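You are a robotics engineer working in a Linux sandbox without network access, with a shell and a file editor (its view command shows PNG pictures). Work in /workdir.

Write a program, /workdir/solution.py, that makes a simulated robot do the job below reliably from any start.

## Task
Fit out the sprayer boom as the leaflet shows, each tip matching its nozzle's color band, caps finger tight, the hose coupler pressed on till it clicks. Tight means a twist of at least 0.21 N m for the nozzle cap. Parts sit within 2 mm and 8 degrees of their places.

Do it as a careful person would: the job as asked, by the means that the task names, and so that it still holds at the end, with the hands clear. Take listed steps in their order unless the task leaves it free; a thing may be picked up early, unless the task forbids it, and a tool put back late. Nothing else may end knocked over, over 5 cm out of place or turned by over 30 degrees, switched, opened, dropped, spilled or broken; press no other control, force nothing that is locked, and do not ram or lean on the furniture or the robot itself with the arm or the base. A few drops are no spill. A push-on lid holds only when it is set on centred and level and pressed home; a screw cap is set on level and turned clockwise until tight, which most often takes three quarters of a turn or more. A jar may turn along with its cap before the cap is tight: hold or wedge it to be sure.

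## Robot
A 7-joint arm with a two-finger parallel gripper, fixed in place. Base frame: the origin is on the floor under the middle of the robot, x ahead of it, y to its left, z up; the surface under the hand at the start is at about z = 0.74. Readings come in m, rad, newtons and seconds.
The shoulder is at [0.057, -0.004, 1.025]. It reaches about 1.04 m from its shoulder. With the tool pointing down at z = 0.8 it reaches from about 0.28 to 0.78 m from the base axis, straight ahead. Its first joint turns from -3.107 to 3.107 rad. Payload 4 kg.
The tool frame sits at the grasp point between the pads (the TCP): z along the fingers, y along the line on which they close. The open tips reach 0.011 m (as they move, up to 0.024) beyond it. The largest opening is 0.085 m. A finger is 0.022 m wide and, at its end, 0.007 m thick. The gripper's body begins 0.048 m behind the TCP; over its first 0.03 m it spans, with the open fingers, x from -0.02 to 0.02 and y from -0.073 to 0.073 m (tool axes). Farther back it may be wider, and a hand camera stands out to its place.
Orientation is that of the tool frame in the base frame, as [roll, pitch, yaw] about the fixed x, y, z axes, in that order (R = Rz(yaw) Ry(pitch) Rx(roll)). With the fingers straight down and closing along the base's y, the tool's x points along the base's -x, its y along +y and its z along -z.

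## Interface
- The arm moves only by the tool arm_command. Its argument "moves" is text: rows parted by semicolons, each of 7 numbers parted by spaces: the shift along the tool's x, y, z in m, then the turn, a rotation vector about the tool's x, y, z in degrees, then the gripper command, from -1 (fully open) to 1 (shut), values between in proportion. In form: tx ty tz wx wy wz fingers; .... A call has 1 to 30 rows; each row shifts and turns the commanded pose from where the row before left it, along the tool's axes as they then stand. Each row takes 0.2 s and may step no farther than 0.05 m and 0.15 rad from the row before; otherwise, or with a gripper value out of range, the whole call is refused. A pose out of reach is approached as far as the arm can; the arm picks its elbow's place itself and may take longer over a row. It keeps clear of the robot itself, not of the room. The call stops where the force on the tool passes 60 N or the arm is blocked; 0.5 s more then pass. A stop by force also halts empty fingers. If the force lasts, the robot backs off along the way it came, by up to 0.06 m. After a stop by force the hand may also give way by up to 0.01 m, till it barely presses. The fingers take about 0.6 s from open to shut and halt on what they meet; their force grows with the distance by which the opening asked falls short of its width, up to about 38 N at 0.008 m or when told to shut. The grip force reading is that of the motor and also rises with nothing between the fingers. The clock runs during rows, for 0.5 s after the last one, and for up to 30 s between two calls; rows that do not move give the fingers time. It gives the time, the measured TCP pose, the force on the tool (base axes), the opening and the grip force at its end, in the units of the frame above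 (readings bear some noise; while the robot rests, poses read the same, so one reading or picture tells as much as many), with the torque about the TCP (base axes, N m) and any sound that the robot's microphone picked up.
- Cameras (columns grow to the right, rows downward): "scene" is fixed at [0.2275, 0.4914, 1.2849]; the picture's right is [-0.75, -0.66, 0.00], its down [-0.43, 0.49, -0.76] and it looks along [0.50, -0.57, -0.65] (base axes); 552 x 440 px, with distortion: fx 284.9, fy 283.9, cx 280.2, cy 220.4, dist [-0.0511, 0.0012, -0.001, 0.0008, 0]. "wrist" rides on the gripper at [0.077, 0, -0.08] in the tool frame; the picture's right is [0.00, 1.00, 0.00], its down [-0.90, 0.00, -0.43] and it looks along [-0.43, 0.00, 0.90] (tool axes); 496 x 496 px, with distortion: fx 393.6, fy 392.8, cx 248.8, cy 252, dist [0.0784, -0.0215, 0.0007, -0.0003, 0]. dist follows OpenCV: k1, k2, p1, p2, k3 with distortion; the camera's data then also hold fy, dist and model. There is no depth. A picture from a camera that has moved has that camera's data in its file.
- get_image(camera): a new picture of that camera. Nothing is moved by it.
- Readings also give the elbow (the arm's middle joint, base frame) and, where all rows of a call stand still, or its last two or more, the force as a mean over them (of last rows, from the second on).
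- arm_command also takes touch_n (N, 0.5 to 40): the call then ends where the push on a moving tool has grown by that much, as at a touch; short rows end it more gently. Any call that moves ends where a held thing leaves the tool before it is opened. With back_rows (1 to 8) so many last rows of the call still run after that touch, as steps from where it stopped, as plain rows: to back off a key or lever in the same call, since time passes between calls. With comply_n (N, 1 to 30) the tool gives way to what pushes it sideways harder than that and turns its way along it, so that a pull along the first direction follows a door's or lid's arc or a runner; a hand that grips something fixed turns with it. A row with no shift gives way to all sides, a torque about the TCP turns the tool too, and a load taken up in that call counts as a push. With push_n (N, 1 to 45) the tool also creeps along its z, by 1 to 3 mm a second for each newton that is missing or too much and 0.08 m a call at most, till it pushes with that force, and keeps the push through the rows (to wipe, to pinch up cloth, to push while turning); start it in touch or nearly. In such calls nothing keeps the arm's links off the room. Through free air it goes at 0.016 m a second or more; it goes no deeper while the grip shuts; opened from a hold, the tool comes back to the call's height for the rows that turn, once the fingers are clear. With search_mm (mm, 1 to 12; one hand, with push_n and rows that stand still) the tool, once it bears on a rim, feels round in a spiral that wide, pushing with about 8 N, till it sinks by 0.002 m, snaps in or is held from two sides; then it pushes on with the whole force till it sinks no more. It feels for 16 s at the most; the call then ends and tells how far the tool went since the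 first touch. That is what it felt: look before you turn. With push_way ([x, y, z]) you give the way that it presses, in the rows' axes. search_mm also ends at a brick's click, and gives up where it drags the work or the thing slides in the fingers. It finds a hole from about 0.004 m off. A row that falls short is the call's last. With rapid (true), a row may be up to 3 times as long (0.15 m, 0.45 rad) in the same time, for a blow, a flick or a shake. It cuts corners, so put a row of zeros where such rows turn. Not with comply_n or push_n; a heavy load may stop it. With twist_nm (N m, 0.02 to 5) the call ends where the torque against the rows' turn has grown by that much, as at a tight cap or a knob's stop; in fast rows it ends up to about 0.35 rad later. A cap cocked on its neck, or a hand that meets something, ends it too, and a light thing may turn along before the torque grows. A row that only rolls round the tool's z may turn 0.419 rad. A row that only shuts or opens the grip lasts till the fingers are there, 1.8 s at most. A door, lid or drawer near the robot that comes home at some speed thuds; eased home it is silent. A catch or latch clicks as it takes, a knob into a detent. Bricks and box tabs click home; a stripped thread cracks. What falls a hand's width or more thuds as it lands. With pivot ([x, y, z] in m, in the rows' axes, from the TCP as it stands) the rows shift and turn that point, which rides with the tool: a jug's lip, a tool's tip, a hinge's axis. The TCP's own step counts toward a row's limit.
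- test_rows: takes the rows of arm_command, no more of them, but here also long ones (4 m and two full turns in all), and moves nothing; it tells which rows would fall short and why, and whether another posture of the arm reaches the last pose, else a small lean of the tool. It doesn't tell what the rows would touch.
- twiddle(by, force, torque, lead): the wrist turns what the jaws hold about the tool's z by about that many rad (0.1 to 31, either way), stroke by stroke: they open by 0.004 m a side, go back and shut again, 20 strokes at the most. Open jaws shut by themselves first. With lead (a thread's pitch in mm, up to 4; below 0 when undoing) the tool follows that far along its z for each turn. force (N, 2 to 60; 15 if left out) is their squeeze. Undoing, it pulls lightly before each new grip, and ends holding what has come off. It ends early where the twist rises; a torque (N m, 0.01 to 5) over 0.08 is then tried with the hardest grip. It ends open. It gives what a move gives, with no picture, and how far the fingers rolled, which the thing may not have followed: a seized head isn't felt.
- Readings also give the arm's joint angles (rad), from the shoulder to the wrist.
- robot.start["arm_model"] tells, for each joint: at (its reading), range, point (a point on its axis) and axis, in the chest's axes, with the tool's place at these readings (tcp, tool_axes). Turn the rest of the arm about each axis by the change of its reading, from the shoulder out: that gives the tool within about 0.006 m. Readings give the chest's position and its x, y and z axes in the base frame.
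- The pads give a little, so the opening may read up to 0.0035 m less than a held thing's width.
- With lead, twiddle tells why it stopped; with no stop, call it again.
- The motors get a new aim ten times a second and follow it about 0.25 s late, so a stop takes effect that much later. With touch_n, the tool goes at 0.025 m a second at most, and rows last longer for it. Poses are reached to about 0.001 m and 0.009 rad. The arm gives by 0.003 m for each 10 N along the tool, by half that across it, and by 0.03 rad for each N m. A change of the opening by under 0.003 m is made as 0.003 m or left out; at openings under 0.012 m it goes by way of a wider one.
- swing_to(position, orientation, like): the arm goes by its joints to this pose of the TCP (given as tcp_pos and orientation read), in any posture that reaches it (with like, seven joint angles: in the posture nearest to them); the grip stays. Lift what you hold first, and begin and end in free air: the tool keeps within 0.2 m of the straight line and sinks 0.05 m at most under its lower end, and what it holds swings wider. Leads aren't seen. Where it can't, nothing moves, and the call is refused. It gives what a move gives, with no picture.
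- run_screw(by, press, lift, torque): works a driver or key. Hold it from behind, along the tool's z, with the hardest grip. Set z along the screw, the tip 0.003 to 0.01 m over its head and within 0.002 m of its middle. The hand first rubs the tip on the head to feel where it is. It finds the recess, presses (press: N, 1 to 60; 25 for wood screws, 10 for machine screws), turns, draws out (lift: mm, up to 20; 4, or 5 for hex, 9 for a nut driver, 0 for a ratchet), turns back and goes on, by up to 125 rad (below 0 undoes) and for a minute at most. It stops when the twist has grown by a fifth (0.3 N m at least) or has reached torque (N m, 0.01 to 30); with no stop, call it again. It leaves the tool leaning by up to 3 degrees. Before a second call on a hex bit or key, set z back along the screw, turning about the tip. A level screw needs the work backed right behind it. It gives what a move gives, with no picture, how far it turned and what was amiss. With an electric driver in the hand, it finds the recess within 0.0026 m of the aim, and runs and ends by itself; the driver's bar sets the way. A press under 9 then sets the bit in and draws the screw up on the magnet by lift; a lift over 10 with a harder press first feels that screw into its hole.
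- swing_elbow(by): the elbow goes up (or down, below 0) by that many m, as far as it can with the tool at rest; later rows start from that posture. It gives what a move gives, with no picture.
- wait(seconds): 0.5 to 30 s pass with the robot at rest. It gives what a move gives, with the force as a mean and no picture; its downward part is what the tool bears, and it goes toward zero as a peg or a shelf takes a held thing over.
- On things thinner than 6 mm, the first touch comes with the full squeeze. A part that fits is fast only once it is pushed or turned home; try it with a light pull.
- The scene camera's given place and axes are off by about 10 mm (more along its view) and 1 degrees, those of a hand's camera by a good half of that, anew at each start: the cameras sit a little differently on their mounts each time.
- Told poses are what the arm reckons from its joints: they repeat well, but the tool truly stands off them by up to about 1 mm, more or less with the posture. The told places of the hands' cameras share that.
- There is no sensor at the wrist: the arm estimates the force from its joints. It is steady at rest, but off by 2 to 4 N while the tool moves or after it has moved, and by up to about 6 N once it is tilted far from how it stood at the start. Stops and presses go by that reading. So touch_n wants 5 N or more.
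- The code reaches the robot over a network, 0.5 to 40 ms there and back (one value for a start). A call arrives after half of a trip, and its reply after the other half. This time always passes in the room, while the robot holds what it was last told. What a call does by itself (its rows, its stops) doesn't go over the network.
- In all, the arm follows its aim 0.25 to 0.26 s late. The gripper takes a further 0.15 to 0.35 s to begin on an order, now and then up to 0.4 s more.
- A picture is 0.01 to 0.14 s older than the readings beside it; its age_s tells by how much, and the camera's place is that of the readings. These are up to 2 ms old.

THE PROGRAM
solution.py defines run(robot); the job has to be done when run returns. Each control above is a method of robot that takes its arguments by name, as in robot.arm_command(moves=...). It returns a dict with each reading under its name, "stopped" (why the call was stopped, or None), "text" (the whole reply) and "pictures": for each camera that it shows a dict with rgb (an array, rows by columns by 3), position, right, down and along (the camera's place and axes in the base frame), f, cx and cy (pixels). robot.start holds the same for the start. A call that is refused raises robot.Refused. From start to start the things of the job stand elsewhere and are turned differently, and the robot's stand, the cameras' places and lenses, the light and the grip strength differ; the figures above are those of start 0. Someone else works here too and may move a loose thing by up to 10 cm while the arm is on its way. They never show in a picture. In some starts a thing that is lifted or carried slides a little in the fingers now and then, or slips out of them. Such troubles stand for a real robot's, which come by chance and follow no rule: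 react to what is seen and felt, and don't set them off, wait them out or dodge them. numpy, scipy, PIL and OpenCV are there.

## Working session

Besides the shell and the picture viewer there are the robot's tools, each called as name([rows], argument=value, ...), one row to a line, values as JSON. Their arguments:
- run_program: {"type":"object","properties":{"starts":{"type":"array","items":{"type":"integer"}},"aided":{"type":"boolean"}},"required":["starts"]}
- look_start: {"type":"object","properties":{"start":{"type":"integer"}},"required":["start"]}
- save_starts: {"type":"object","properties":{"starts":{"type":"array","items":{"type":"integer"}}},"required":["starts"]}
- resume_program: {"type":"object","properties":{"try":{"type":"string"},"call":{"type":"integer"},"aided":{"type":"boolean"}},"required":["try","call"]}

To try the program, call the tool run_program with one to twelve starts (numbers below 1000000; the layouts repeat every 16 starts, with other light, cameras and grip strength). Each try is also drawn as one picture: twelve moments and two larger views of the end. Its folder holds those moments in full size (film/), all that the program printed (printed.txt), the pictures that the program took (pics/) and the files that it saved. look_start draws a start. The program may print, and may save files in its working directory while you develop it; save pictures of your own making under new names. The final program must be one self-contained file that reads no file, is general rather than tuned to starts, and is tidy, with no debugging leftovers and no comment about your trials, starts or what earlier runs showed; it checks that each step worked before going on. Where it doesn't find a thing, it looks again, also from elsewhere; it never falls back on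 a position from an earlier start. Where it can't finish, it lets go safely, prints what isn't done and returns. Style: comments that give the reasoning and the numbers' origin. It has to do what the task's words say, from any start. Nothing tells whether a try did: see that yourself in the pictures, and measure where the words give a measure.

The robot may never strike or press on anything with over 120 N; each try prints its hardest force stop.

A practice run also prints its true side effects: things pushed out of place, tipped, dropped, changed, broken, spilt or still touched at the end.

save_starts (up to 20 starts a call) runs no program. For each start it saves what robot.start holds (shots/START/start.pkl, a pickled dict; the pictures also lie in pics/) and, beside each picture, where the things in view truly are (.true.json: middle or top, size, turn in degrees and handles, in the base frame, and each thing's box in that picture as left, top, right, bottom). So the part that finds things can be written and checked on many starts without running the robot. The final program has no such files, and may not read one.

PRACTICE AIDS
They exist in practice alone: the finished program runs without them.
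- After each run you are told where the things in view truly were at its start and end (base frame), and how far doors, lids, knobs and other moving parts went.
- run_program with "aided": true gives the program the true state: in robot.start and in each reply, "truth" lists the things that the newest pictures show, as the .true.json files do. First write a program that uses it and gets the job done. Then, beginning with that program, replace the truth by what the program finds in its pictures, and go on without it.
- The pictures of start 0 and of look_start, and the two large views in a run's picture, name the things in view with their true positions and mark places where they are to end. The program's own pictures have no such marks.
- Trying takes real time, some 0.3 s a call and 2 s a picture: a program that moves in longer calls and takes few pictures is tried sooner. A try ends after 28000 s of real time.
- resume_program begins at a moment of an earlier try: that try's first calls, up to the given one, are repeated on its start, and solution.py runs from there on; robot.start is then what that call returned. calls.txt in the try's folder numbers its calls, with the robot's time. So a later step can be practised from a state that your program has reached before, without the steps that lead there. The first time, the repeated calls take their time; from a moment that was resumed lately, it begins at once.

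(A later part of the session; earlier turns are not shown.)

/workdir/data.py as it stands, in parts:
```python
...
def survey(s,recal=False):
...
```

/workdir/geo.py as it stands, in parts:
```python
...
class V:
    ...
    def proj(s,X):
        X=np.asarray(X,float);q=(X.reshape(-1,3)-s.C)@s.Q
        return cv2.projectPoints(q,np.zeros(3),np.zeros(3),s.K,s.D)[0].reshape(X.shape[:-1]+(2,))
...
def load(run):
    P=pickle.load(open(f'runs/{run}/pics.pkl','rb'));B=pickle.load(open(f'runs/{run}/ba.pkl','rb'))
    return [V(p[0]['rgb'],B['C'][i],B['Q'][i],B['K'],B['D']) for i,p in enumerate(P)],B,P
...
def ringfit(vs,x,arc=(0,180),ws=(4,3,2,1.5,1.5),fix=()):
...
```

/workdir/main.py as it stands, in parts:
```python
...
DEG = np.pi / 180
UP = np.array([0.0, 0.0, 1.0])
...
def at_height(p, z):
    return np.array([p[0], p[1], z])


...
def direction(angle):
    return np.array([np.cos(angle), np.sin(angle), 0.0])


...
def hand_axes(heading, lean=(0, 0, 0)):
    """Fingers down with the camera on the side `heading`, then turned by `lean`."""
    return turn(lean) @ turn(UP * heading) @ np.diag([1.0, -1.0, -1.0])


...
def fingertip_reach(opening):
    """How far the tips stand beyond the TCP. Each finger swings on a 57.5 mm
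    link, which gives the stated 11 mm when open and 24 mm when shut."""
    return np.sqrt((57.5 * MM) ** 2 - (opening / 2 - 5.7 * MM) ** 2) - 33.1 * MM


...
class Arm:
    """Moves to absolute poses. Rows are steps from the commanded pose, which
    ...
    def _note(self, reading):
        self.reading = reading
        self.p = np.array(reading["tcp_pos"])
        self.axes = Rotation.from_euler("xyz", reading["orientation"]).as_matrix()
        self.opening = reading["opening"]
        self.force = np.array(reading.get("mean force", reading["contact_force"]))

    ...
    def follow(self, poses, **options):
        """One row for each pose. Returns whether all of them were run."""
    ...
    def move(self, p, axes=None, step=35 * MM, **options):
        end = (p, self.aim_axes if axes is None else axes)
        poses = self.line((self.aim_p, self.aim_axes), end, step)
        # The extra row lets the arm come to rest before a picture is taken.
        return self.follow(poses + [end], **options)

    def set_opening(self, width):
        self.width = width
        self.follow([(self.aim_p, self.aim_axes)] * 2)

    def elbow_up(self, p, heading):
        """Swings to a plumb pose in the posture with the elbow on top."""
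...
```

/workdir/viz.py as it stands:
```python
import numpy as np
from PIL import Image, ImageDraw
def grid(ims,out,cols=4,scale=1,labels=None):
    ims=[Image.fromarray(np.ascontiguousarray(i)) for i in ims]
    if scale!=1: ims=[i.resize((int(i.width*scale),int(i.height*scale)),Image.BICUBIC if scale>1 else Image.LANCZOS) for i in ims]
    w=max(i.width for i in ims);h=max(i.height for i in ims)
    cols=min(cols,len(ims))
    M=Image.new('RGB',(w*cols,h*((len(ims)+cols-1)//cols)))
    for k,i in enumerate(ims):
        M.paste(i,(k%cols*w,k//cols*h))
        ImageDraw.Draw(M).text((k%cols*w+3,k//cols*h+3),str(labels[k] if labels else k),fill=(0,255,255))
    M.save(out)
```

View /workdir/start0/pics/000_scene.png

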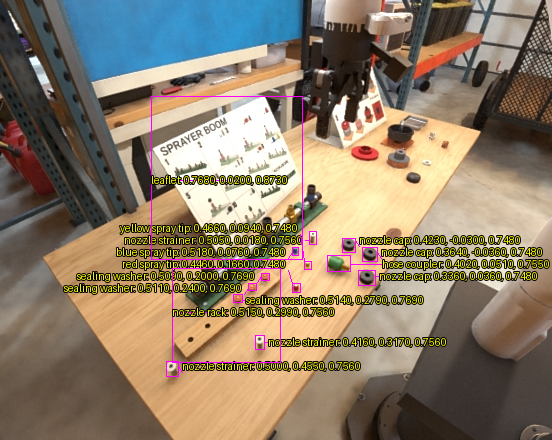

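```bash
cd /workdir && ls v | head -80; ls runs; cat geo.py | head -80; python -c "
import json
d=json.load(open('shots/0/pics/000_scene.true.json'))
for t in (d if isinstance(d,list) else d.get('things',d)): print(t)
"; ls shots/0 shots/0/pics
```

```text
a.png
b.png
c.png
002_start0
003_start0
005_start0
005_start16
006_start0
006_start1
006_start2
006_start3
006_start4
006_start5
006_start6
006_start7
007_start10
007_start11
007_start12
007_start13
007_start14
007_start15
007_start8
007_start9
import pickle,numpy as np,cv2
from scipy.ndimage import map_coordinates
from scipy.optimize import least_squares
from viz import grid
np.set_printoptions(suppress=True,linewidth=200,precision=2)
class V:
    def __init__(s,rgb,C,Q,K,D): s.rgb=rgb;s.C=C;s.Q=Q;s.K=K;s.D=D;s.f=rgb.astype(np.float32)
    def proj(s,X):
        X=np.asarray(X,float);q=(X.reshape(-1,3)-s.C)@s.Q
        return cv2.projectPoints(q,np.zeros(3),np.zeros(3),s.K,s.D)[0].reshape(X.shape[:-1]+(2,))
    def ray(s,uv):
        xy=cv2.undistortPoints(np.array(uv,float).reshape(-1,1,2),s.K,s.D)[:,0]
        return np.c_[xy,np.ones(len(xy))]@s.Q.T
    def samp(s,uv): return cv2.remap(s.f,uv[...,0].astype(np.float32),uv[...,1].astype(np.float32),cv2.INTER_CUBIC)
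def load(run):
    P=pickle.load(open(f'runs/{run}/pics.pkl','rb'));B=pickle.load(open(f'runs/{run}/ba.pkl','rb'))
    return [V(p[0]['rgb'],B['C'][i],B['Q'][i],B['K'],B['D']) for i,p in enumerate(P)],B,P
def plane(v,c,e1,e2,half,res=1e-4,gam=1,ticks=True):
    g=np.arange(-half,half+1e-9,res);X=np.array(c)+g[None,:,None]*e1-g[:,None,None]*e2
    im=np.clip(v.samp(v.proj(X)),0,255);im=(255*(im/255)**gam).astype(np.uint8)
    n=len(g)//2
    if ticks:
        for k in range(-int(half*1000),int(half*1000)+1):
            p=n+int(round(k*1e-3/res));L=6 if k%5==0 else 2
            cv2.line(im,(p,n-L),(p,n+L),(0,255,0),1);cv2.line(im,(n-L,p),(n+L,p),(0,255,0),1)
    return im
def top(v,c,half,**k): return plane(v,c,np.array([1.,0,0]),np.array([0,1.,0]),half,**k)
def side(v,c,half,**k):
    d=np.array(c)-v.C;e=np.cross(d,[0,0,1]);return plane(v,c,e/np.linalg.norm(e),np.array([0,0,1.]),half,**k)
def edges(v,uv,n,w):
    s=np.arange(-w-.5,w+.51,.25);pr=v.samp(uv[:,None]+s[None,:,None]*n[:,None])
    g=np.linalg.norm(pr[:,4:]-pr[:,:-4],axis=2);s=s[2:-2]
    k=np.clip(g.argmax(1),1,len(s)-2);i=np.arange(len(k));a,b,c=g[i,k-1],g[i,k],g[i,k+1]
    return s[k]+.25*np.clip(.5*(a-c)/np.minimum(a-2*b+c,-1e-6),-1,1),b
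def ringfit(vs,x,arc=(0,180),ws=(4,3,2,1.5,1.5),fix=()):
    x=np.array(x,float);free=[i for i in range(4) if i not in fix]
    def pts(v,x):
        d=v.C-x[:3];a0=np.arctan2(d[1],d[0]);a=np.radians(np.linspace(arc[0],arc[1],30));return a0+np.r_[a,-a]
    def P(v,x,a): return v.proj(x[:3]+x[3]*np.c_[np.cos(a),np.sin(a),0*a])
    for w in ws:
        O=[]
        for v in vs:
            a=pts(v,x);u=P(v,x,a);t=P(v,x,a+1e-3)-u;n=np.c_[t[:,1],-t[:,0]];n/=np.linalg.norm(n,axis=1)[:,None]
            s,g=edges(v,u,n,w);O.append((v,a,u+s[:,None]*n,n))
        def f(y):
            z=x.copy();z[free]=y/1000;return np.concatenate([((P(v,z,a)-u)*n).sum(1) for v,a,u,n in O])
        r=least_squares(f,x[free]*1000,loss='cauchy',f_scale=w/5);x[free]=r.x/1000
    return x*1000,np.median(abs(r.fun)).round(2)
{'name': 'nozzle strainer', 'centre': [0.416, 0.317, 0.756], 'size': [0.017, 0.017, 0.032], 'yaw': -97.0, 'tilt': 0, 'foot_top_z': [0.74, 0.772], 'box': [255, 335, 264, 349]}
{'name': 'sealing washer', 'centre': [0.514, 0.279, 0.769], 'size': [0.018, 0.018, 0.004], 'yaw': -94.0, 'tilt': 0, 'foot_top_z': [0.767, 0.771], 'box': [233, 294, 242, 302]}
{'name': 'red spray tip', 'centre': [0.446, 0.166, 0.748], 'size': [0.018, 0.018, 0.016], 'yaw': 163.0, 'tilt': 0, 'foot_top_z': [0.74, 0.756], 'box': [292, 283, 300, 292]}
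{'name': 'nozzle strainer', 'centre': [0.505, 0.018, 0.756], 'size': [0.017, 0.017, 0.032], 'yaw': -42.0, 'tilt': 0, 'foot_top_z': [0.74, 0.772], 'box': [309, 231, 316, 244]}
{'name': 'sealing washer', 'centre': [0.511, 0.24, 0.769], 'size': [0.018, 0.018, 0.004], 'yaw': -94.0, 'tilt': 0, 'foot_top_z': [0.767, 0.771], 'box': [248, 283, 256, 290]}
{'name': 'yellow spray tip', 'centre': [0.466, 0.094, 0.748], 'size': [0.018, 0.018, 0.016], 'yaw': -65.0, 'tilt': 0, 'foot_top_z': [0.74, 0.756], 'box': [304, 261, 311, 269]}
{'name': 'nozzle strainer', 'centre': [0.5, 0.455, 0.756], 'size': [0.017, 0.017, 0.032], 'yaw': -38.0, 'tilt': 0, 'foot_top_z': [0.74, 0.772], 'box': [166, 361, 178, 376]}
{'name': 'sealing washer', 'centre': [0.509, 0.2, 0.769], 'size': [0.018, 0.018, 0.004], 'yaw': -94.0, 'tilt': 0, 'foot_top_z': [0.767, 0.771], 'box': [261, 273, 269, 280]}
{'name': 'blue spray tip', 'centre': [0.518, 0.076, 0.748], 'size': [0.018, 0.018, 0.016], 'yaw': 118.0, 'tilt': 0, 'foot_top_z': [0.74, 0.756], 'box': [292, 247, 298, 255]}
{'name': 'nozzle cap', 'centre': [0.423, -0.03, 0.748], 'size': [0.033, 0.033, 0.016], 'yaw': -149.0, 'tilt': 0, 'foot_top_z': [0.74, 0.756], 'box': [342, 238, 355, 252]}
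{'name': 'nozzle cap', 'centre': [0.336, 0.036, 0.748], 'size': [0.033, 0.033, 0.016], 'yaw': 30.0, 'tilt': 0, 'foot_top_z': [0.74, 0.756], 'box': [358, 270, 375, 285]}
{'name': 'nozzle cap', 'centre': [0.364, -0.036, 0.748], 'size': [0.033, 0.033, 0.016], 'yaw': -162.0, 'tilt': 0, 'foot_top_z': [0.74, 0.756], 'box': [362, 247, 377, 261]}
{'name': 'hose coupler', 'centre': [0.402, 0.051, 0.755], 'size': [0.031, 0.031, 0.05], 'yaw': -171.0, 'tilt': 90, 'foot_top_z': [0.74, 0.771], 'box': [327, 255, 350, 271]}
{'name': 'leaflet', 'centre': [0.768, 0.02, 0.873], 'size': [0.42, 0.193, 0.265], 'yaw': -82.0, 'tilt': 0, 'foot_top_z': [0.74, 1.005], 'box': [151, 96, 302, 259]}
{'name': 'nozzle rack', 'centre': [0.515, 0.299, 0.756], 'size': [0.25, 0.048, 0.032], 'yaw': -94.0, 'tilt': 0, 'foot_top_z': [0.74, 0.772], 'box': [172, 268, 280, 362]}
shots/0:
pics
start.pkl

shots/0/pics:
000_scene.json
000_scene.png
000_scene.true.json
000_wrist.json
000_wrist.png
000_wrist.true.json
```

```bash
cd /workdir && cat > t1.py <<'E'
from geo import *
for run in ('005_start0','005_start16'):
    vs,B,P=load(run)
    for name,c,r in (('yellow',(0.590,0.100,0.828),.012),('red',(0.590,0.270,0.828),.012),('blue',(0.590,-0.07,0.828),.012)):
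        c=np.array(c)
        sel=[v for v in vs if np.linalg.norm(v.C-c)<0.33 and ((c-v.C)@v.Q[:,2]>0) and np.all((v.proj(c)>30)&(v.proj(c)<[466,300]))]
        print(run,name,len(sel),ringfit(sel,[*c,r],ws=(6,4,3,2,1.5,1.5),fix=(3,)) if sel else None)
E
python t1.py; python - <<'E'
import pickle
d=pickle.load(open('/workdir/runs/006_start0/survey.pkl','rb'))
for t in {(t['name'],tuple(t['centre'])):t for t in d['truth']}.values(): print(t)
E
```

```text
005_start0 yellow 26 (array([589.84, 100.26, 828.42,  12.  ]), np.float64(0.29))
005_start0 red 2 (array([589.23, 271.62, 829.1 ,  12.  ]), np.float64(1.12))
005_start0 blue 0 None
005_start16 yellow 26 (array([590.01, 100.16, 827.85,  12.  ]), np.float64(0.27))
005_start16 red 2 (array([589.11, 271.72, 828.24,  12.  ]), np.float64(1.11))
005_start16 blue 0 None
{'name': 'nozzle strainer', 'centre': [0.416, 0.317, 0.756], 'size': [0.017, 0.017, 0.032], 'yaw': -97.0, 'tilt': 0, 'foot_top_z': [0.74, 0.772]}
{'name': 'sealing washer', 'centre': [0.514, 0.279, 0.769], 'size': [0.018, 0.018, 0.004], 'yaw': -94.0, 'tilt': 0, 'foot_top_z': [0.767, 0.771]}
{'name': 'red spray tip', 'centre': [0.446, 0.166, 0.748], 'size': [0.018, 0.018, 0.016], 'yaw': 163.0, 'tilt': 0, 'foot_top_z': [0.74, 0.756]}
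{'name': 'nozzle strainer', 'centre': [0.505, 0.018, 0.756], 'size': [0.017, 0.017, 0.032], 'yaw': -42.0, 'tilt': 0, 'foot_top_z': [0.74, 0.772]}
{'name': 'sealing washer', 'centre': [0.511, 0.24, 0.769], 'size': [0.018, 0.018, 0.004], 'yaw': -94.0, 'tilt': 0, 'foot_top_z': [0.767, 0.771]}
{'name': 'yellow spray tip', 'centre': [0.466, 0.094, 0.748], 'size': [0.018, 0.018, 0.016], 'yaw': -65.0, 'tilt': 0, 'foot_top_z': [0.74, 0.756]}
{'name': 'nozzle strainer', 'centre': [0.5, 0.455, 0.756], 'size': [0.017, 0.017, 0.032], 'yaw': -38.0, 'tilt': 0, 'foot_top_z': [0.74, 0.772]}
{'name': 'sealing washer', 'centre': [0.509, 0.2, 0.769], 'size': [0.018, 0.018, 0.004], 'yaw': -94.0, 'tilt': 0, 'foot_top_z': [0.767, 0.771]}
{'name': 'blue spray tip', 'centre': [0.518, 0.076, 0.748], 'size': [0.018, 0.018, 0.016], 'yaw': 118.0, 'tilt': 0, 'foot_top_z': [0.74, 0.756]}
{'name': 'nozzle cap', 'centre': [0.423, -0.03, 0.748], 'size': [0.033, 0.033, 0.016], 'yaw': -149.0, 'tilt': 0, 'foot_top_z': [0.74, 0.756]}
{'name': 'nozzle cap', 'centre': [0.336, 0.036, 0.748], 'size': [0.033, 0.033, 0.016], 'yaw': 30.0, 'tilt': 0, 'foot_top_z': [0.74, 0.756]}
{'name': 'nozzle cap', 'centre': [0.364, -0.036, 0.748], 'size': [0.033, 0.033, 0.016], 'yaw': -162.0, 'tilt': 0, 'foot_top_z': [0.74, 0.756]}
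{'name': 'hose coupler', 'centre': [0.402, 0.051, 0.755], 'size': [0.031, 0.031, 0.05], 'yaw': -171.0, 'tilt': 90, 'foot_top_z': [0.74, 0.771]}
{'name': 'leaflet', 'centre': [0.768, 0.02, 0.873], 'size': [0.42, 0.193, 0.265], 'yaw': -82.0, 'tilt': 0, 'foot_top_z': [0.74, 1.005]}
{'name': 'bump knob', 'centre': [0.41, -0.47, 0.751], 'size': [0.046, 0.046, 0.023], 'yaw': -90.0, 'tilt': 0, 'foot_top_z': [0.74, 0.763]}
{'name': 'head cover', 'centre': [0.63, -0.53, 0.753], 'size': [0.109, 0.109, 0.027], 'yaw': -90.0, 'tilt': 0, 'foot_top_z': [0.74, 0.767]}
{'name': 'nozzle rack', 'centre': [0.515, 0.299, 0.756], 'size': [0.25, 0.048, 0.032], 'yaw': -94.0, 'tilt': 0, 'foot_top_z': [0.74, 0.772]}
{'name': 'wound spool', 'centre': [0.5, -0.55, 0.765], 'size': [0.082, 0.082, 0.05], 'yaw': -90.0, 'tilt': 0, 'foot_top_z': [0.74, 0.789]}
```

```bash
cd /workdir && cat > exp_m1.py <<'E'

def run(robot):
    np.set_printoptions(suppress=True,precision=4,linewidth=200)
    arm=Arm(robot)
    def pic(): return robot.get_image(camera='wrist').get('truth',[])
    def find(name,near):
        ts=[t for t in pic() if t['name']==name]
        t=min(ts,key=lambda t:np.linalg.norm(np.array(t['centre'])[:2]-near[:2]));print(t['name'],t['centre'],t['tilt'],t['yaw']);return np.array(t['centre'])
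    def say(s): print(s,arm.p,'open',round(arm.opening,4),'ff',arm.reading['finger_force'],'F',arm.force,arm.reading['stopped'])
    arm.elbow_up(np.array([.45,.05,1.05]),0)
    N=np.array([.590,.1002,.828])
    ax=hand_axes(0)
    for name,c,w,gz,rz in (('nozzle strainer',(0.416,0.317),.0173,.767,.829),('sealing washer',(.509,.2),.0175,.7675,.8285),('yellow spray tip',(.466,.094),.0115,.746,.8325),('nozzle cap',(.336,.036),.033,.744,None)):
        c=np.array([*c,0]);arm.width=w+.012;r=fingertip_reach(w)
        arm.move(at_height(arm.aim_p,.93));arm.move(at_height(c,.93),ax);arm.move(at_height(c,gz+r+.04),ax)
        c=find(name,c)
        arm.move(at_height(c,gz+r+.02),ax);arm.move(at_height(c,gz+r),ax,step=.01);say('down')
        arm.set_opening(w-.003);say('grip');find(name,c)
        arm.move(at_height(c,.93));say('lift');find(name,c)
        arm.move(at_height(N,.93));arm.move(at_height(N,.828+r+.032));say('above');find(name,N)
        if rz:
            arm.move(at_height(N,rz+r),step=.005,touch_n=6);say('in');find(name,N)
            arm.set_opening(w+.008);say('rel');find(name,N)
            arm.move(at_height(N,.89));find(name,N)
        else:
            arm.move(at_height(N,.82+r),step=.005,touch_n=6);say('in');find(name,N)
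            for i in range(2):
                arm._note(robot.twiddle(by=12,force=20,torque=.35,lead=1.5));print(arm.reading['text']);find(name,N)
            arm.aim_p,arm.aim_axes=arm.p,arm.axes;arm.width=.05
            arm.move(at_height(N,.89));find(name,N)
E
cat src/[0-9]*.py > main.py; cat main.py exp_m1.py > solution.py
```

```text
(no output)
```

run_program(starts=[0], aided=true)

```text
start 0: the program ran to its end; ended at 177 s after 79 calls; force stops 0; side effects: none; picture: runs/008_start0/film.png
truly, at the start (base frame, m): nozzle strainer middle [0.416, 0.317, 0.756], turned -97.0 degrees; sealing washer middle [0.514, 0.279, 0.769], turned -94.0 degrees; red spray tip middle [0.446, 0.166, 0.748], turned 163.0 degrees; nozzle strainer middle [0.505, 0.018, 0.756], turned -42.0 degrees; sealing washer middle [0.511, 0.24, 0.769], turned -94.0 degrees; yellow spray tip middle [0.466, 0.094, 0.748], turned -65.0 degrees; nozzle strainer middle [0.5, 0.455, 0.756], turned -38.0 degrees; sealing washer middle [0.509, 0.2, 0.769], turned -94.0 degrees; blue spray tip middle [0.518, 0.076, 0.748], turned 118.0 degrees; nozzle cap middle [0.423, -0.03, 0.748], turned -149.0 degrees; nozzle cap middle [0.336, 0.036, 0.748], turned 30.0 degrees; nozzle cap middle [0.364, -0.036, 0.748], turned -162.0 degrees; hose coupler middle [0.402, 0.051, 0.755], turned -171.0 degrees; leaflet middle [0.768, 0.02, 0.873], turned -82.0 degrees; nozzle rack middle [0.515, 0.299, 0.756], turned -94.0 degrees
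truly, at the end (base frame, m): sealing washer middle [0.514, 0.28, 0.769], turned -94.0 degrees; red spray tip middle [0.446, 0.166, 0.748], turned 163.0 degrees; nozzle strainer middle [0.505, 0.018, 0.756], turned -42.0 degrees; sealing washer middle [0.511, 0.24, 0.769], turned -94.0 degrees; yellow spray tip middle [0.59, 0.101, 0.834], turned -71.0 degrees; nozzle strainer middle [0.5, 0.455, 0.756], turned -38.0 degrees; blue spray tip middle [0.518, 0.076, 0.748], turned 118.0 degrees; nozzle cap middle [0.423, -0.03, 0.748], turned -149.0 degrees; nozzle cap middle [0.59, 0.1, 0.824], turned 33.0 degrees; nozzle cap middle [0.364, -0.036, 0.748], turned -162.0 degrees; hose coupler middle [0.402, 0.051, 0.755], turned -171.0 degrees; leaflet middle [0.768, 0.02, 0.873], turned -82.0 degrees; nozzle rack middle [0.515, 0.3, 0.756], turned -94.0 degrees
0.824] 0 -93.0
yellow spray tip [0.466, 0.094, 0.748] 0 -65.0
down [0.467  0.0946 0.7703] open 0.0228 ff 0.0 F [-0.3  0.4  1.8] None
grip [0.467  0.0945 0.7702] open 0.012 ff 17.9 F [-0.33  0.49  1.57] None
yellow spray tip [0.466, 0.094, 0.748] 0 -65.0
lift [0.4663 0.0943 0.9309] open 0.012 ff 17.2 F [0.7 0.8 0.1] None
yellow spray tip [0.465, 0.094, 0.909] 0 -65.0
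above [0.5902 0.1008 0.885 ] open 0.012 ff 17.7 F [ 1.   0.2 -0.2] None
yellow spray tip [0.589, 0.101, 0.863] 0 -65.0
in [0.5904 0.1009 0.857 ] open 0.012 ff 17.7 F [ 1.  -0.6  2.3] None
yellow spray tip [0.589, 0.101, 0.835] 0 -65.0
rel [0.5904 0.1009 0.857 ] open 0.02 ff 0.1 F [ 1.03 -0.45  2.24] None
yellow spray tip [0.589, 0.101, 0.834] 0 -64.0
yellow spray tip [0.589, 0.101, 0.834] 0 -64.0
nozzle cap [0.336, 0.036, 0.748] 0 30.0
down [0.3365 0.0369 0.7663] open 0.0448 ff 0.1 F [0.2 0.3 0.7] None
grip [0.3366 0.0369 0.7664] open 0.0328 ff 18.3 F [0.14 0.32 0.57] None
nozzle cap [0.336, 0.037, 0.748] 0 30.0
lift [0.3355 0.0359 0.9294] open 0.0328 ff 18.1 F [1.  0.5 1.4] None
nozzle cap [0.335, 0.036, 0.911] 0 30.0
above [0.59   0.1002 0.8833] open 0.0328 ff 18.4 F [ 0.  -1.4  1.6] None
nozzle cap [0.589, 0.1, 0.865] 0 30.0
in [0.5909 0.1003 0.8472] open 0.0328 ff 18.1 F [1.3 0.4 2.2] stopped in row 10: the force on the tool changed by as much as was asked; the commanded pose now lies on the row's line, as far along as the tool got
nozzle cap [0.59, 0.1, 0.828] 0 30.0
t: 124.6
tcp_pos: [0.5899, 0.1005, 0.8448]
orientation: [3.135, 0.0, -2.583]
contact_force: [0.9, 0.9, 0.3]
mean force: [0.96, 0.58, 0.26]
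moment: [-0.26, 0.12, 0.03]
opening: 0.0488
finger_force: 0.0
joint angles: [0.527, 0.798, 0.616, 1.463, -0.506, 1.045, -2.379]
elbow: [0.3261, 0.147, 1.3161]
chest position: [0.0001, -0.0, 1.0247]
chest axes: [[1.0, 0.0, 0.0], [0.0, 1.0, 0.0], [0.0, 0.0, 1.0]]
fingers rolled: 12.008
strokes: 5
nozzle cap [0.59, 0.1, 0.825] 0 63.0
t: 175.7
tcp_pos: [0.5894, 0.101, 0.8436]
orientation: [-3.138, 0.019, -1.062]
contact_force: [2.0, 0.1, 1.1]
mean force: [1.9, 0.18, 1.17]
moment: [0.16, 0.14, 0.06]
opening: 0.0488
finger_force: 0.0
joint angles: [0.312, 0.744, 0.237, 1.457, -0.218, 0.969, -1.072]
elbow: [0.3339, 0.0832, 1.3329]
chest position: [0.0001, -0.0, 1.0247]
chest axes: [[1.0, 0.0, 0.0], [0.0, 1.0, 0.0], [0.0, 0.0, 1.0]]
fingers rolled: 6.301
strokes: 5
stopped: the twist at the wrist rose to the torque asked for
nozzle cap [0.59, 0.1, 0.824] 0 33.0
nozzle cap [0.59, 0.1, 0.824] 0 33.0
```

```bash
cd /workdir && head -30 runs/008_start0/printed.txt; ls runs/008_start0/pics | head -5; cat mont.py; cut -c1-150 runs/008_start0/calls.txt | tail -12
```

```text
nozzle strainer [0.416, 0.317, 0.756] 0 -97.0
down [0.4166 0.3175 0.7911] open 0.0288 ff 0.0 F [1.  2.6 1.7] None
grip [0.4166 0.3175 0.7911] open 0.0168 ff 17.2 F [0.97 2.58 1.59] None
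nozzle strainer [0.416, 0.317, 0.756] 1 -97.0
lift [0.4163 0.3169 0.9307] open 0.0168 ff 17.4 F [0.6 0.1 0.9] None
nozzle strainer [0.416, 0.317, 0.896] 1 -97.0
above [0.5905 0.1002 0.8854] open 0.0168 ff 17.1 F [-0.1  1.4  0.5] None
nozzle strainer [0.59, 0.1, 0.85] 1 -97.0
in [0.5904 0.1006 0.8537] open 0.0168 ff 17.2 F [0.6 0.4 1.5] None
nozzle strainer [0.59, 0.1, 0.819] 1 -97.0
rel [0.5904 0.1006 0.8538] open 0.026 ff 0.0 F [0.63 0.21 1.49] None
nozzle strainer [0.59, 0.1, 0.806] 0 -94.0
nozzle strainer [0.59, 0.1, 0.806] 0 -94.0
sealing washer [0.509, 0.2, 0.769] 0 -94.0
down [0.51   0.2002 0.7921] open 0.03 ff 0.0 F [-0.7 -0.4  0.8] None
grip [0.51   0.2002 0.7922] open 0.0176 ff 10.7 F [-0.73 -0.43  0.97] None
sealing washer [0.509, 0.2, 0.769] 2 -94.0
lift [0.5096 0.2003 0.931 ] open 0.0176 ff 10.7 F [ 0.  -0.5 -0.9] None
sealing washer [0.508, 0.2, 0.908] 2 -94.0
above [0.5904 0.1011 0.8846] open 0.0176 ff 11.4 F [0.7 0.5 0.8] None
sealing washer [0.589, 0.101, 0.862] 2 -94.0
in [0.5906 0.1006 0.8527] open 0.0176 ff 10.8 F [ 0.7  1.3 -0.4] None
sealing washer [0.589, 0.1, 0.83] 2 -94.0
rel [0.5906 0.1006 0.8538] open 0.026 ff 0.0 F [ 0.47  1.25 -1.17] None
sealing washer [0.589, 0.1, 0.824] 0 -93.0
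sealing washer [0.589, 0.1, 0.824] 0 -93.0
yellow spray tip [0.466, 0.094, 0.748] 0 -65.0
down [0.467  0.0946 0.7703] open 0.0228 ff 0.0 F [-0.3  0.4  1.8] None
grip [0.467  0.0945 0.7702] open 0.012 ff 17.9 F [-0.33  0.49  1.57] None
yellow spray tip [0.466, 0.094, 0.748] 0 -65.0
000_scene.json
000_scene.png
000_wrist.json
000_wrist.png
007_wrist.json
import sys
from PIL import Image, ImageDraw
def mont(files,out,cols=3,scale=1.0):
    ims=[Image.open(f).convert('RGB') for f in files]
    ims=[i.resize((int(i.width*scale),int(i.height*scale)),Image.LANCZOS) for i in ims]
    w=max(i.width for i in ims);h=max(i.height for i in ims)
    rows=(len(ims)+cols-1)//cols
    M=Image.new('RGB',(w*cols,h*rows))
    for k,i in enumerate(ims):
        M.paste(i,(k%cols*w,k//cols*h))
        ImageDraw.Draw(M).text((k%cols*w+3,k//cols*h+3),files[k][-40:],fill=(0,255,255))
    M.save(out)
if __name__=='__main__':
    mont(sys.argv[4:],sys.argv[1],int(sys.argv[2]),float(sys.argv[3]))
68 68.9 s get_image
69 71.2 s arm_command
70 72.3 s arm_command
71 72.3 s get_image
72 74.8 s arm_command
73 74.8 s get_image
74 124.6 s twiddle
75 124.6 s get_image
76 175.7 s twiddle
77 175.8 s get_image
78 176.9 s arm_command
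79 176.9 s get_image
```

```bash
cd /workdir && cat > pics.py <<'E'
import sys,glob,numpy as np
from PIL import Image
from viz import grid
# pics.py run first last [crop x0 y0 x1 y1] scale cols
a=sys.argv[1:]
fs=sorted(glob.glob(f'runs/{a[0]}/pics/*_wrist.png'))[int(a[1]):int(a[2])]
x0,y0,x1,y1=map(int,a[3:7]) if len(a)>3 else (0,0,496,496)
grid([np.array(Image.open(f).convert('RGB'))[y0:y1,x0:x1] for f in fs],'v/a.png',int(a[8]) if len(a)>8 else 4,float(a[7]) if len(a)>7 else .6,[f[-13:-10] for f in fs])
E
python pics.py 008_start0 1 30 130 130 400 400 1 7
```

```text
(no output)
```

View /workdir/v/a.png

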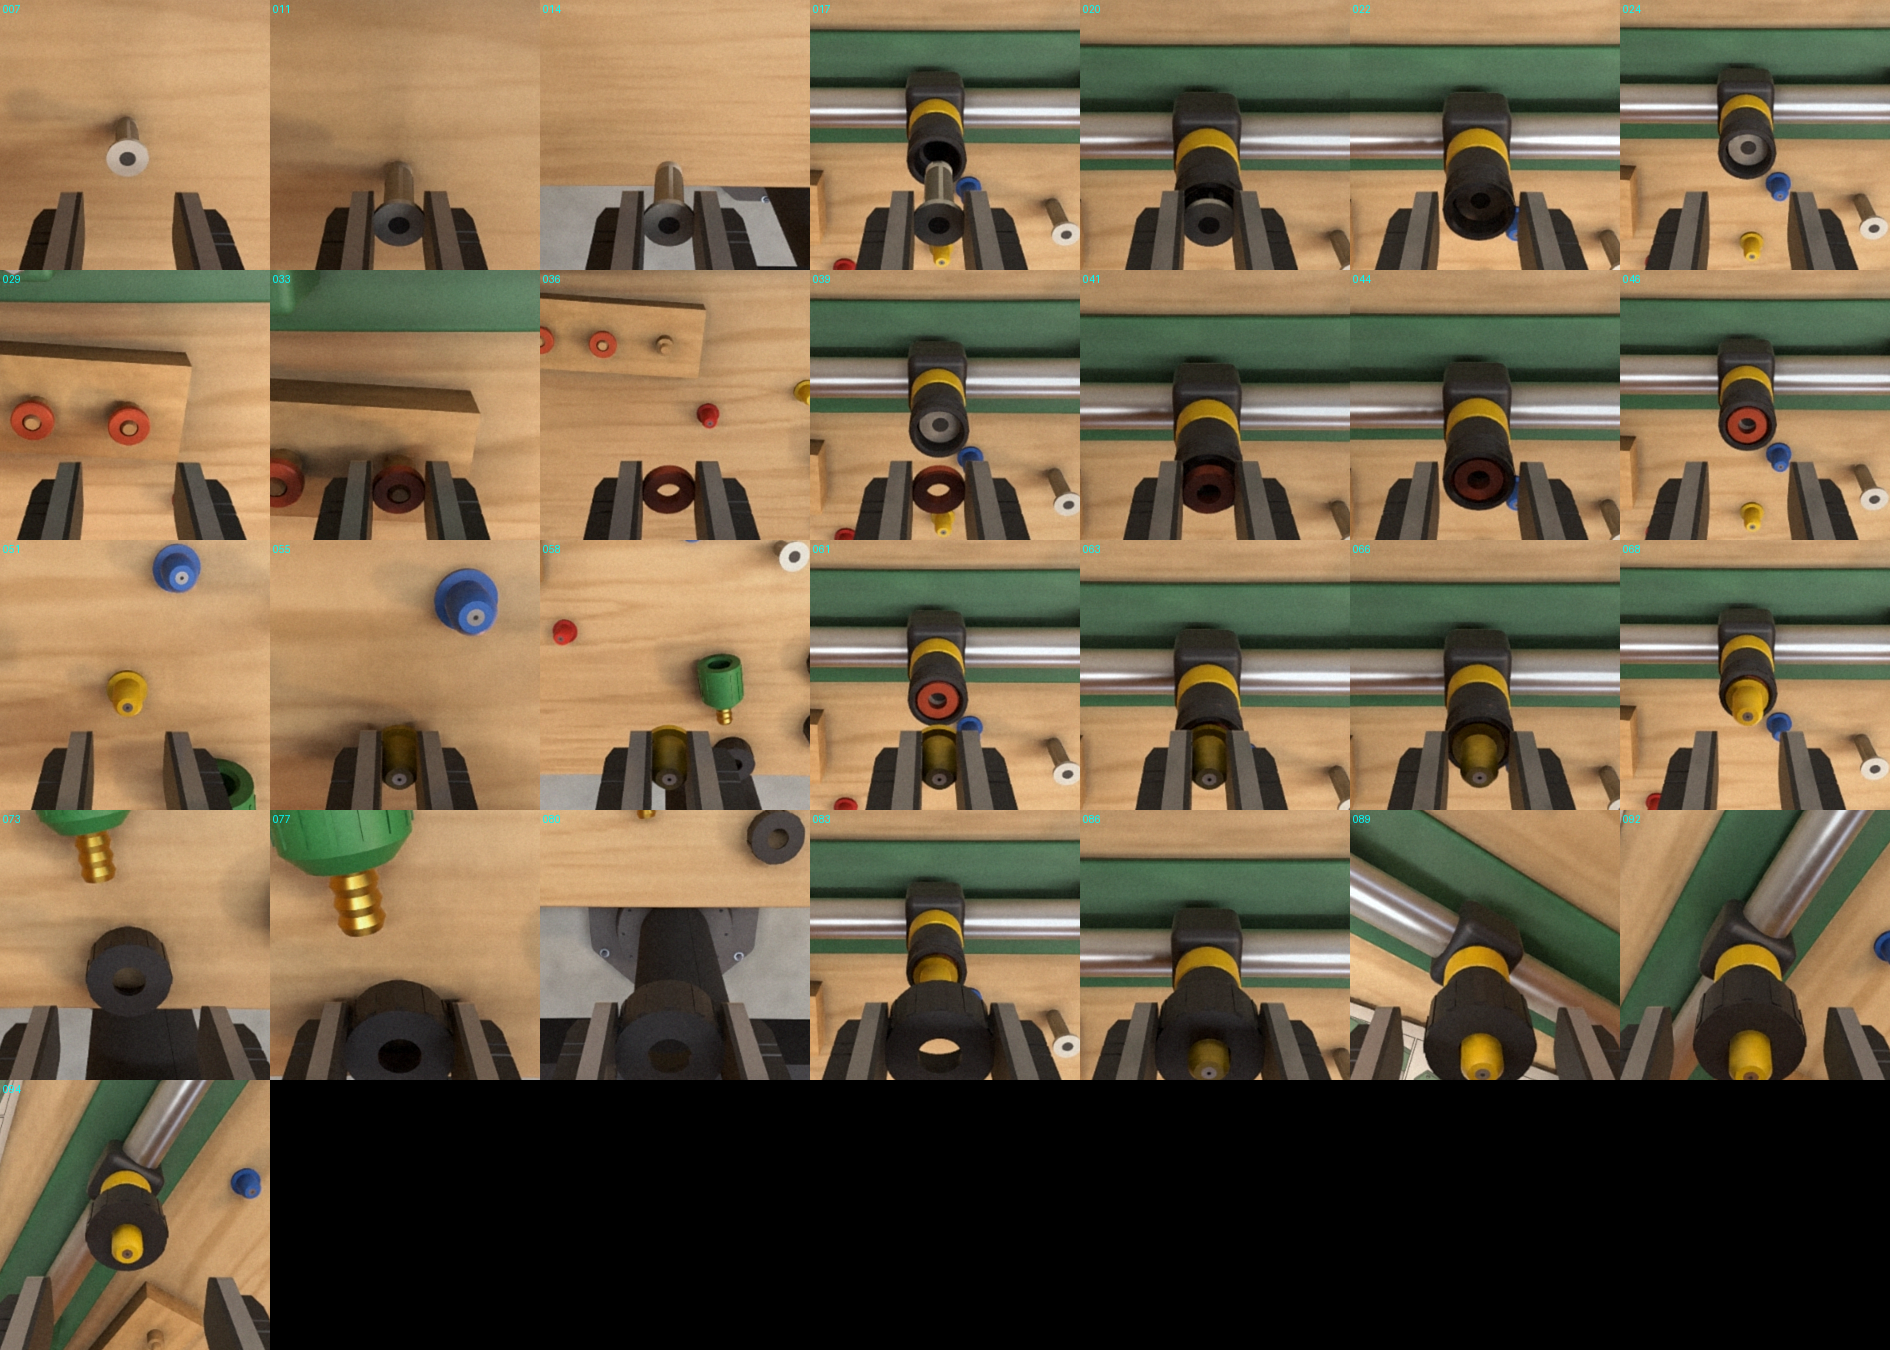

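```bash
cd /workdir && cat > t1.py <<'E'
from geo import *
import pickle
for run in ('005_start0','005_start16'):
    vs,B,P=load(run)
    c=np.array([.590,.015,.816])
    sel=[v for v in vs if np.linalg.norm(v.C-c)<0.2 and ((c-v.C)@v.Q[:,2]>0) and np.all((v.proj(c)>100)&(v.proj(c)<[400,300]))]
    print(run,len(sel),ringfit(sel,[*c,.0045],ws=(4,3,2,1.5,1.5)))
m=pickle.load(open('shots/0/start.pkl','rb'))['arm_model']
for k,v in m.items(): print(k,v)
E
python t1.py
cat > exp_m2.py <<'E'

def run(robot):
    np.set_printoptions(suppress=True,precision=4,linewidth=200)
    arm=Arm(robot)
    def pic(): return robot.get_image(camera='wrist').get('truth',[])
    def find(name,near):
        ts=[t for t in pic() if t['name']==name]
        if not ts: print('none');return
        t=min(ts,key=lambda t:np.linalg.norm(np.array(t['centre'])[:2]-near[:2]));print(t['name'],t['centre'],t['tilt'],t['yaw']);return np.array(t['centre']),t['yaw']*DEG
    def say(s): print(s,arm.p,'open',round(arm.opening,4),'ff',arm.reading['finger_force'],'F',arm.force,arm.reading['joint angles'],arm.reading['stopped'],'REACH' if 'out of reach' in arm.reading['text'] else '')
    def pitched(h,a): return hand_axes(h,direction(h+np.pi/2)*a*DEG)
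    arm.elbow_up(np.array([.45,.05,1.05]),0)
    r=robot.test_rows(moves='0.1 0 0 0 0 0 0; 0 0 0 0 0 120 0; 0 0 0 0 0 120 0');print({k:v for k,v in r.items()})
    r=robot.test_rows(moves='0.1 0 0 0 0 0 0; 0.4 0 0 0 0 0 0');print({k:v for k,v in r.items()})
    r=robot.test_rows(moves='0.1 0 0 0 0 0 0');print({k:v for k,v in r.items()})
    c=np.array([.402,.051,.7555]);arm.width=.045
    arm.move(at_height(c,.85),hand_axes(9*DEG));c,yaw=find('hose coupler',c)
    arm.move(at_height(c,.77),step=.01);arm.set_opening(.02);say('grip');arm.move(at_height(c,.85))
    c=np.array([.38,.16,.7555])
    arm.move(at_height(c,.85),hand_axes(-90*DEG));arm.move(at_height(c,.7705),step=.01);arm.set_opening(.045);arm.move(at_height(c,.85));c,yaw=find('hose coupler',c)
    c[2]=.7555;b=direction(90*DEG);g=c-b*.006
    ax=pitched(-90*DEG,-50);p=g-ax[:,2]*.008
    arm.move(p+UP*.06,ax);say('above');find('hose coupler',c);arm.move(p,step=.01,touch_n=8);say('down');arm.set_opening(.02);say('grip');find('hose coupler',c)
    arm.move(p+UP*.15);find('hose coupler',c)
    I=np.array([.590,.015,.816]);ax=pitched(-125*DEG,40);p=I+UP*.019-ax[:,2]*.008
    arm.move(p+UP*.07,ax);say('over');find('hose coupler',c);robot.get_image(camera='scene')
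    arm.move(p+UP*.005,ax);say('over');find('hose coupler',c)
    arm.move(p-UP*.02,ax,step=.004,touch_n=6);say('touch');find('hose coupler',c)
    for f in (10,20,30,45):
        arm.follow([(arm.aim_p,arm.aim_axes)]*10,push_n=f,push_way=(arm.aim_axes.T@-UP).tolist());say('push');print(arm.reading['text'].split('chest axes')[1][50:],arm.reading.keys());find('hose coupler',c)
        if 'click' in arm.reading['text']:break
    arm.aim_p,arm.aim_axes=arm.p,arm.axes
    arm.move(arm.p+UP*.02,step=.002,touch_n=f+5);say('pull');find('hose coupler',c)
    arm.set_opening(.045);arm.move(arm.p-arm.axes[:,2]*.05);find('hose coupler',c)
E
cat main.py exp_m2.py > solution.py
```

```text
005_start0 15 (array([589.67,  15.15, 816.25,   3.81]), np.float64(1.08))
005_start16 14 (array([589.81,  13.51, 815.02,   3.96]), np.float64(0.84))
at [-0.70092, 0.63216, -1.56207, 1.4371, 0.63617, 1.67325, 2.35707]
range [[-3.05433, 3.05433], [-2.19911, 2.19911], [-3.05433, 3.05433], [0.03491, 2.53073], [-3.05433, 3.05433], [-2.04204, 2.04204], [-3.05433, 3.05433]]
point [[0.06, 0.0, -0.1284], [0.0565, -0.0041, 0.0], [0.1474, -0.0892, 0.1697], [0.2385, -0.166, 0.3432], [0.3815, -0.0163, 0.3683], [0.4561, 0.0582, 0.3792], [0.4559, 0.0583, 0.2117]]
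axis [[0.0, 0.0, 1.0], [0.645, 0.7642, 0.0], [-0.4516, 0.3811, -0.8067], [-0.6108, 0.527, 0.5909], [-0.7047, -0.7021, -0.1024], [-0.7058, 0.7084, -0.0001], [-0.0001, 0.0, 1.0]]
slides [False, False, False, False, False, False, False]
tcp [0.456, 0.0583, 0.0696]
tool_axes [[-1.0, 0.001, -0.0001], [0.001, 1.0, 0.0], [0.0001, 0.0, -1.0]]
```

run_program(starts=[0], aided=true)

```text
start 0: the program crashed; ended at 49 s after 37 calls; force stops 0; side effects: sb coupler is still touched; picture: runs/009_start0/film.png
truly, at the start (base frame, m): nozzle strainer middle [0.416, 0.317, 0.756], turned -97.0 degrees; sealing washer middle [0.514, 0.279, 0.769], turned -94.0 degrees; red spray tip middle [0.446, 0.166, 0.748], turned 163.0 degrees; nozzle strainer middle [0.505, 0.018, 0.756], turned -42.0 degrees; sealing washer middle [0.511, 0.24, 0.769], turned -94.0 degrees; yellow spray tip middle [0.466, 0.094, 0.748], turned -65.0 degrees; nozzle strainer middle [0.5, 0.455, 0.756], turned -38.0 degrees; sealing washer middle [0.509, 0.2, 0.769], turned -94.0 degrees; blue spray tip middle [0.518, 0.076, 0.748], turned 118.0 degrees; nozzle cap middle [0.423, -0.03, 0.748], turned -149.0 degrees; nozzle cap middle [0.336, 0.036, 0.748], turned 30.0 degrees; nozzle cap middle [0.364, -0.036, 0.748], turned -162.0 degrees; hose coupler middle [0.402, 0.051, 0.755], turned -171.0 degrees; leaflet middle [0.768, 0.02, 0.873], turned -82.0 degrees; nozzle rack middle [0.515, 0.299, 0.756], turned -94.0 degrees
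truly, at the end (base frame, m): nozzle strainer middle [0.416, 0.317, 0.756], turned -97.0 degrees; sealing washer middle [0.514, 0.279, 0.769], turned -94.0 degrees; red spray tip middle [0.446, 0.166, 0.748], turned 163.0 degrees; nozzle strainer middle [0.505, 0.018, 0.756], turned -42.0 degrees; sealing washer middle [0.511, 0.24, 0.769], turned -94.0 degrees; yellow spray tip middle [0.466, 0.094, 0.748], turned -65.0 degrees; nozzle strainer middle [0.5, 0.455, 0.756], turned -38.0 degrees; sealing washer middle [0.509, 0.2, 0.769], turned -94.0 degrees; blue spray tip middle [0.518, 0.076, 0.748], turned 118.0 degrees; nozzle cap middle [0.423, -0.03, 0.748], turned -149.0 degrees; nozzle cap middle [0.336, 0.036, 0.748], turned 30.0 degrees; nozzle cap middle [0.364, -0.036, 0.748], turned -162.0 degrees; hose coupler middle [0.607, 0.037, 0.807], turned -180.0 degrees; leaflet middle [0.768, 0.02, 0.873], turned -82.0 degrees; nozzle rack middle [0.515, 0.299, 0.756], turned -94.0 degrees
nt', 'opening', 'finger_force', 'joint angles', 'elbow', "joints allow a turn about the tool's z of", 'chest position', 'chest axes', 'truth', 'pictures'])
hose coupler [0.593, 0.017, 0.84] 0 -134.0
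push [0.5882 0.0108 0.8414] open 0.0304 ff 37.2 F [-5.34  2.24 18.96] [-0.298, 0.709, 0.084, 1.878, -1.215, 0.791, -0.819] None 
0.0, 1.0]] dict_keys(['stopped', 'text', 't', 'tcp_pos', 'orientation', 'contact_force', 'mean force', 'moment', 'opening', 'finger_force', 'joint angles', 'elbow', "joints allow a turn about the tool's z of", 'chest position', 'chest axes', 'truth', 'pictures'])
hose coupler [0.593, 0.017, 0.84] 0 -134.0
push [0.5889 0.0116 0.8404] open 0.0304 ff 35.9 F [-8.14  2.56 28.53] [-0.304, 0.71, 0.077, 1.885, -1.232, 0.782, -0.792] None 
0.0, 1.0]] dict_keys(['stopped', 'text', 't', 'tcp_pos', 'orientation', 'contact_force', 'mean force', 'moment', 'opening', 'finger_force', 'joint angles', 'elbow', "joints allow a turn about the tool's z of", 'chest position', 'chest axes', 'truth', 'pictures'])
hose coupler [0.594, 0.019, 0.839] 4 -136.0
push [0.5937 0.0164 0.8064] open 0.0296 ff 33.4 F [ 0.14  5.55 29.74] [-0.326, 0.799, 0.04, 1.874, -1.306, 0.757, -0.682] None 
08, 0.0001, 1.0]] dict_keys(['stopped', 'text', 't', 'tcp_pos', 'orientation', 'contact_force', 'mean force', 'moment', 'opening', 'finger_force', 'joint angles', 'elbow', "joints allow a turn about the tool's z of", 'chest position', 'chest axes', 'truth', 'pictures'])
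hose coupler [0.607, 0.037, 0.807] 80 -180.0
Traceback (most recent call last):
  File "solution.py", line 427, in run
    arm.move(arm.p+UP*.02,step=.002,touch_n=f+5);say('pull');find('hose coupler',c)
    ~~~~~~~~^^^^^^^^^^^^^^^^^^^^^^^^^^^^^^^^^^^^
  File "solution.py", line 165, in move
    return self.follow(poses + [end], **options)
           ~~~~~~~~~~~^^^^^^^^^^^^^^^^^^^^^^^^^^
  File "solution.py", line 143, in follow
    self._note(self.robot.arm_command(moves="; ".join(rows), **options))
               ~~~~~~~~~~~~~~~~~~~~~~^^^^^^^^^^^^^^^^^^^^^^^^^^^^^^^^^^
Refused: 50 is not a number from 0.5 to 40
```

```bash
cd /workdir && head -c 3000 runs/009_start0/printed.txt; python pics.py 009_start0 1 30 0 0 496 496 .6 5
```

```text
{'stopped': None, 'text': 'would fall short: row 3 (row 3: joint 6, 7 at its end (1 is at the shoulder); short by 0.002 m and 0.349 rad; another posture of the arm reaches the last pose)', 'would fall short': 'row 3 (row 3: joint 6, 7 at its end (1 is at the shoulder); short by 0.002 m and 0.349 rad; another posture of the arm reaches the last pose)', 'truth': [{'name': 'nozzle strainer', 'centre': [0.416, 0.317, 0.756], 'size': [0.017, 0.017, 0.032], 'yaw': -97.0, 'tilt': 0, 'foot_top_z': [0.74, 0.772]}, {'name': 'sealing washer', 'centre': [0.514, 0.279, 0.769], 'size': [0.018, 0.018, 0.004], 'yaw': -94.0, 'tilt': 0, 'foot_top_z': [0.767, 0.771]}, {'name': 'red spray tip', 'centre': [0.446, 0.166, 0.748], 'size': [0.018, 0.018, 0.016], 'yaw': 163.0, 'tilt': 0, 'foot_top_z': [0.74, 0.756]}, {'name': 'nozzle strainer', 'centre': [0.505, 0.018, 0.756], 'size': [0.017, 0.017, 0.032], 'yaw': -42.0, 'tilt': 0, 'foot_top_z': [0.74, 0.772]}, {'name': 'sealing washer', 'centre': [0.511, 0.24, 0.769], 'size': [0.018, 0.018, 0.004], 'yaw': -94.0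, 'tilt': 0, 'foot_top_z': [0.767, 0.771]}, {'name': 'yellow spray tip', 'centre': [0.466, 0.094, 0.748], 'size': [0.018, 0.018, 0.016], 'yaw': -65.0, 'tilt': 0, 'foot_top_z': [0.74, 0.756]}, {'name': 'nozzle strainer', 'centre': [0.5, 0.455, 0.756], 'size': [0.017, 0.017, 0.032], 'yaw': -38.0, 'tilt': 0, 'foot_top_z': [0.74, 0.772]}, {'name': 'sealing washer', 'centre': [0.509, 0.2, 0.769], 'size': [0.018, 0.018, 0.004], 'yaw': -94.0, 'tilt': 0, 'foot_top_z': [0.767, 0.771]}, {'name': 'blue spray tip', 'centre': [0.518, 0.076, 0.748], 'size': [0.018, 0.018, 0.016], 'yaw': 118.0, 'tilt': 0, 'foot_top_z': [0.74, 0.756]}, {'name': 'nozzle cap', 'centre': [0.423, -0.03, 0.748], 'size': [0.033, 0.033, 0.016], 'yaw': -149.0, 'tilt': 0, 'foot_top_z': [0.74, 0.756]}, {'name': 'nozzle cap', 'centre': [0.336, 0.036, 0.748], 'size': [0.033, 0.033, 0.016], 'yaw': 30.0, 'tilt': 0, 'foot_top_z': [0.74, 0.756]}, {'name': 'nozzle cap', 'centre': [0.364, -0.036, 0.748], 'size': [0.033, 0.033, 0.016], 'yaw': -162.0, 'tilt': 0, 'foot_top_z': [0.74, 0.756]}, {'name': 'hose coupler', 'centre': [0.402, 0.051, 0.755], 'size': [0.031, 0.031, 0.05], 'yaw': -171.0, 'tilt': 90, 'foot_top_z': [0.74, 0.771]}, {'name': 'leaflet', 'centre': [0.768, 0.02, 0.873], 'size': [0.42, 0.193, 0.265], 'yaw': -82.0, 'tilt': 0, 'foot_top_z': [0.74, 1.005]}, {'name': 'nozzle rack', 'centre': [0.515, 0.299, 0.756], 'size': [0.25, 0.048, 0.032], 'yaw': -94.0, 'tilt': 0, 'foot_top_z': [0.74, 0.772]}], 'pictures': {}}
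{'stopped': None, 'text': 'would fall short: row 2 (row 2: joint 4, 6 at its end (1 is at the shoulder); short by 0.238 m and 0.0 rad; no clear posture reaches the last pose from here)', 'would fall short': 'row 2 (row 2: joint 4, 6 at its end (1 is at the shoulder); short by 0.238 m and 0.0 rad; no clear posture reaches the last pose from here)', 'truth': [{'name': 'nozzle strainer', 'centre': [0.416, 0.317, 0.756], 'size': [0.017, 0.017, 0.032],
```

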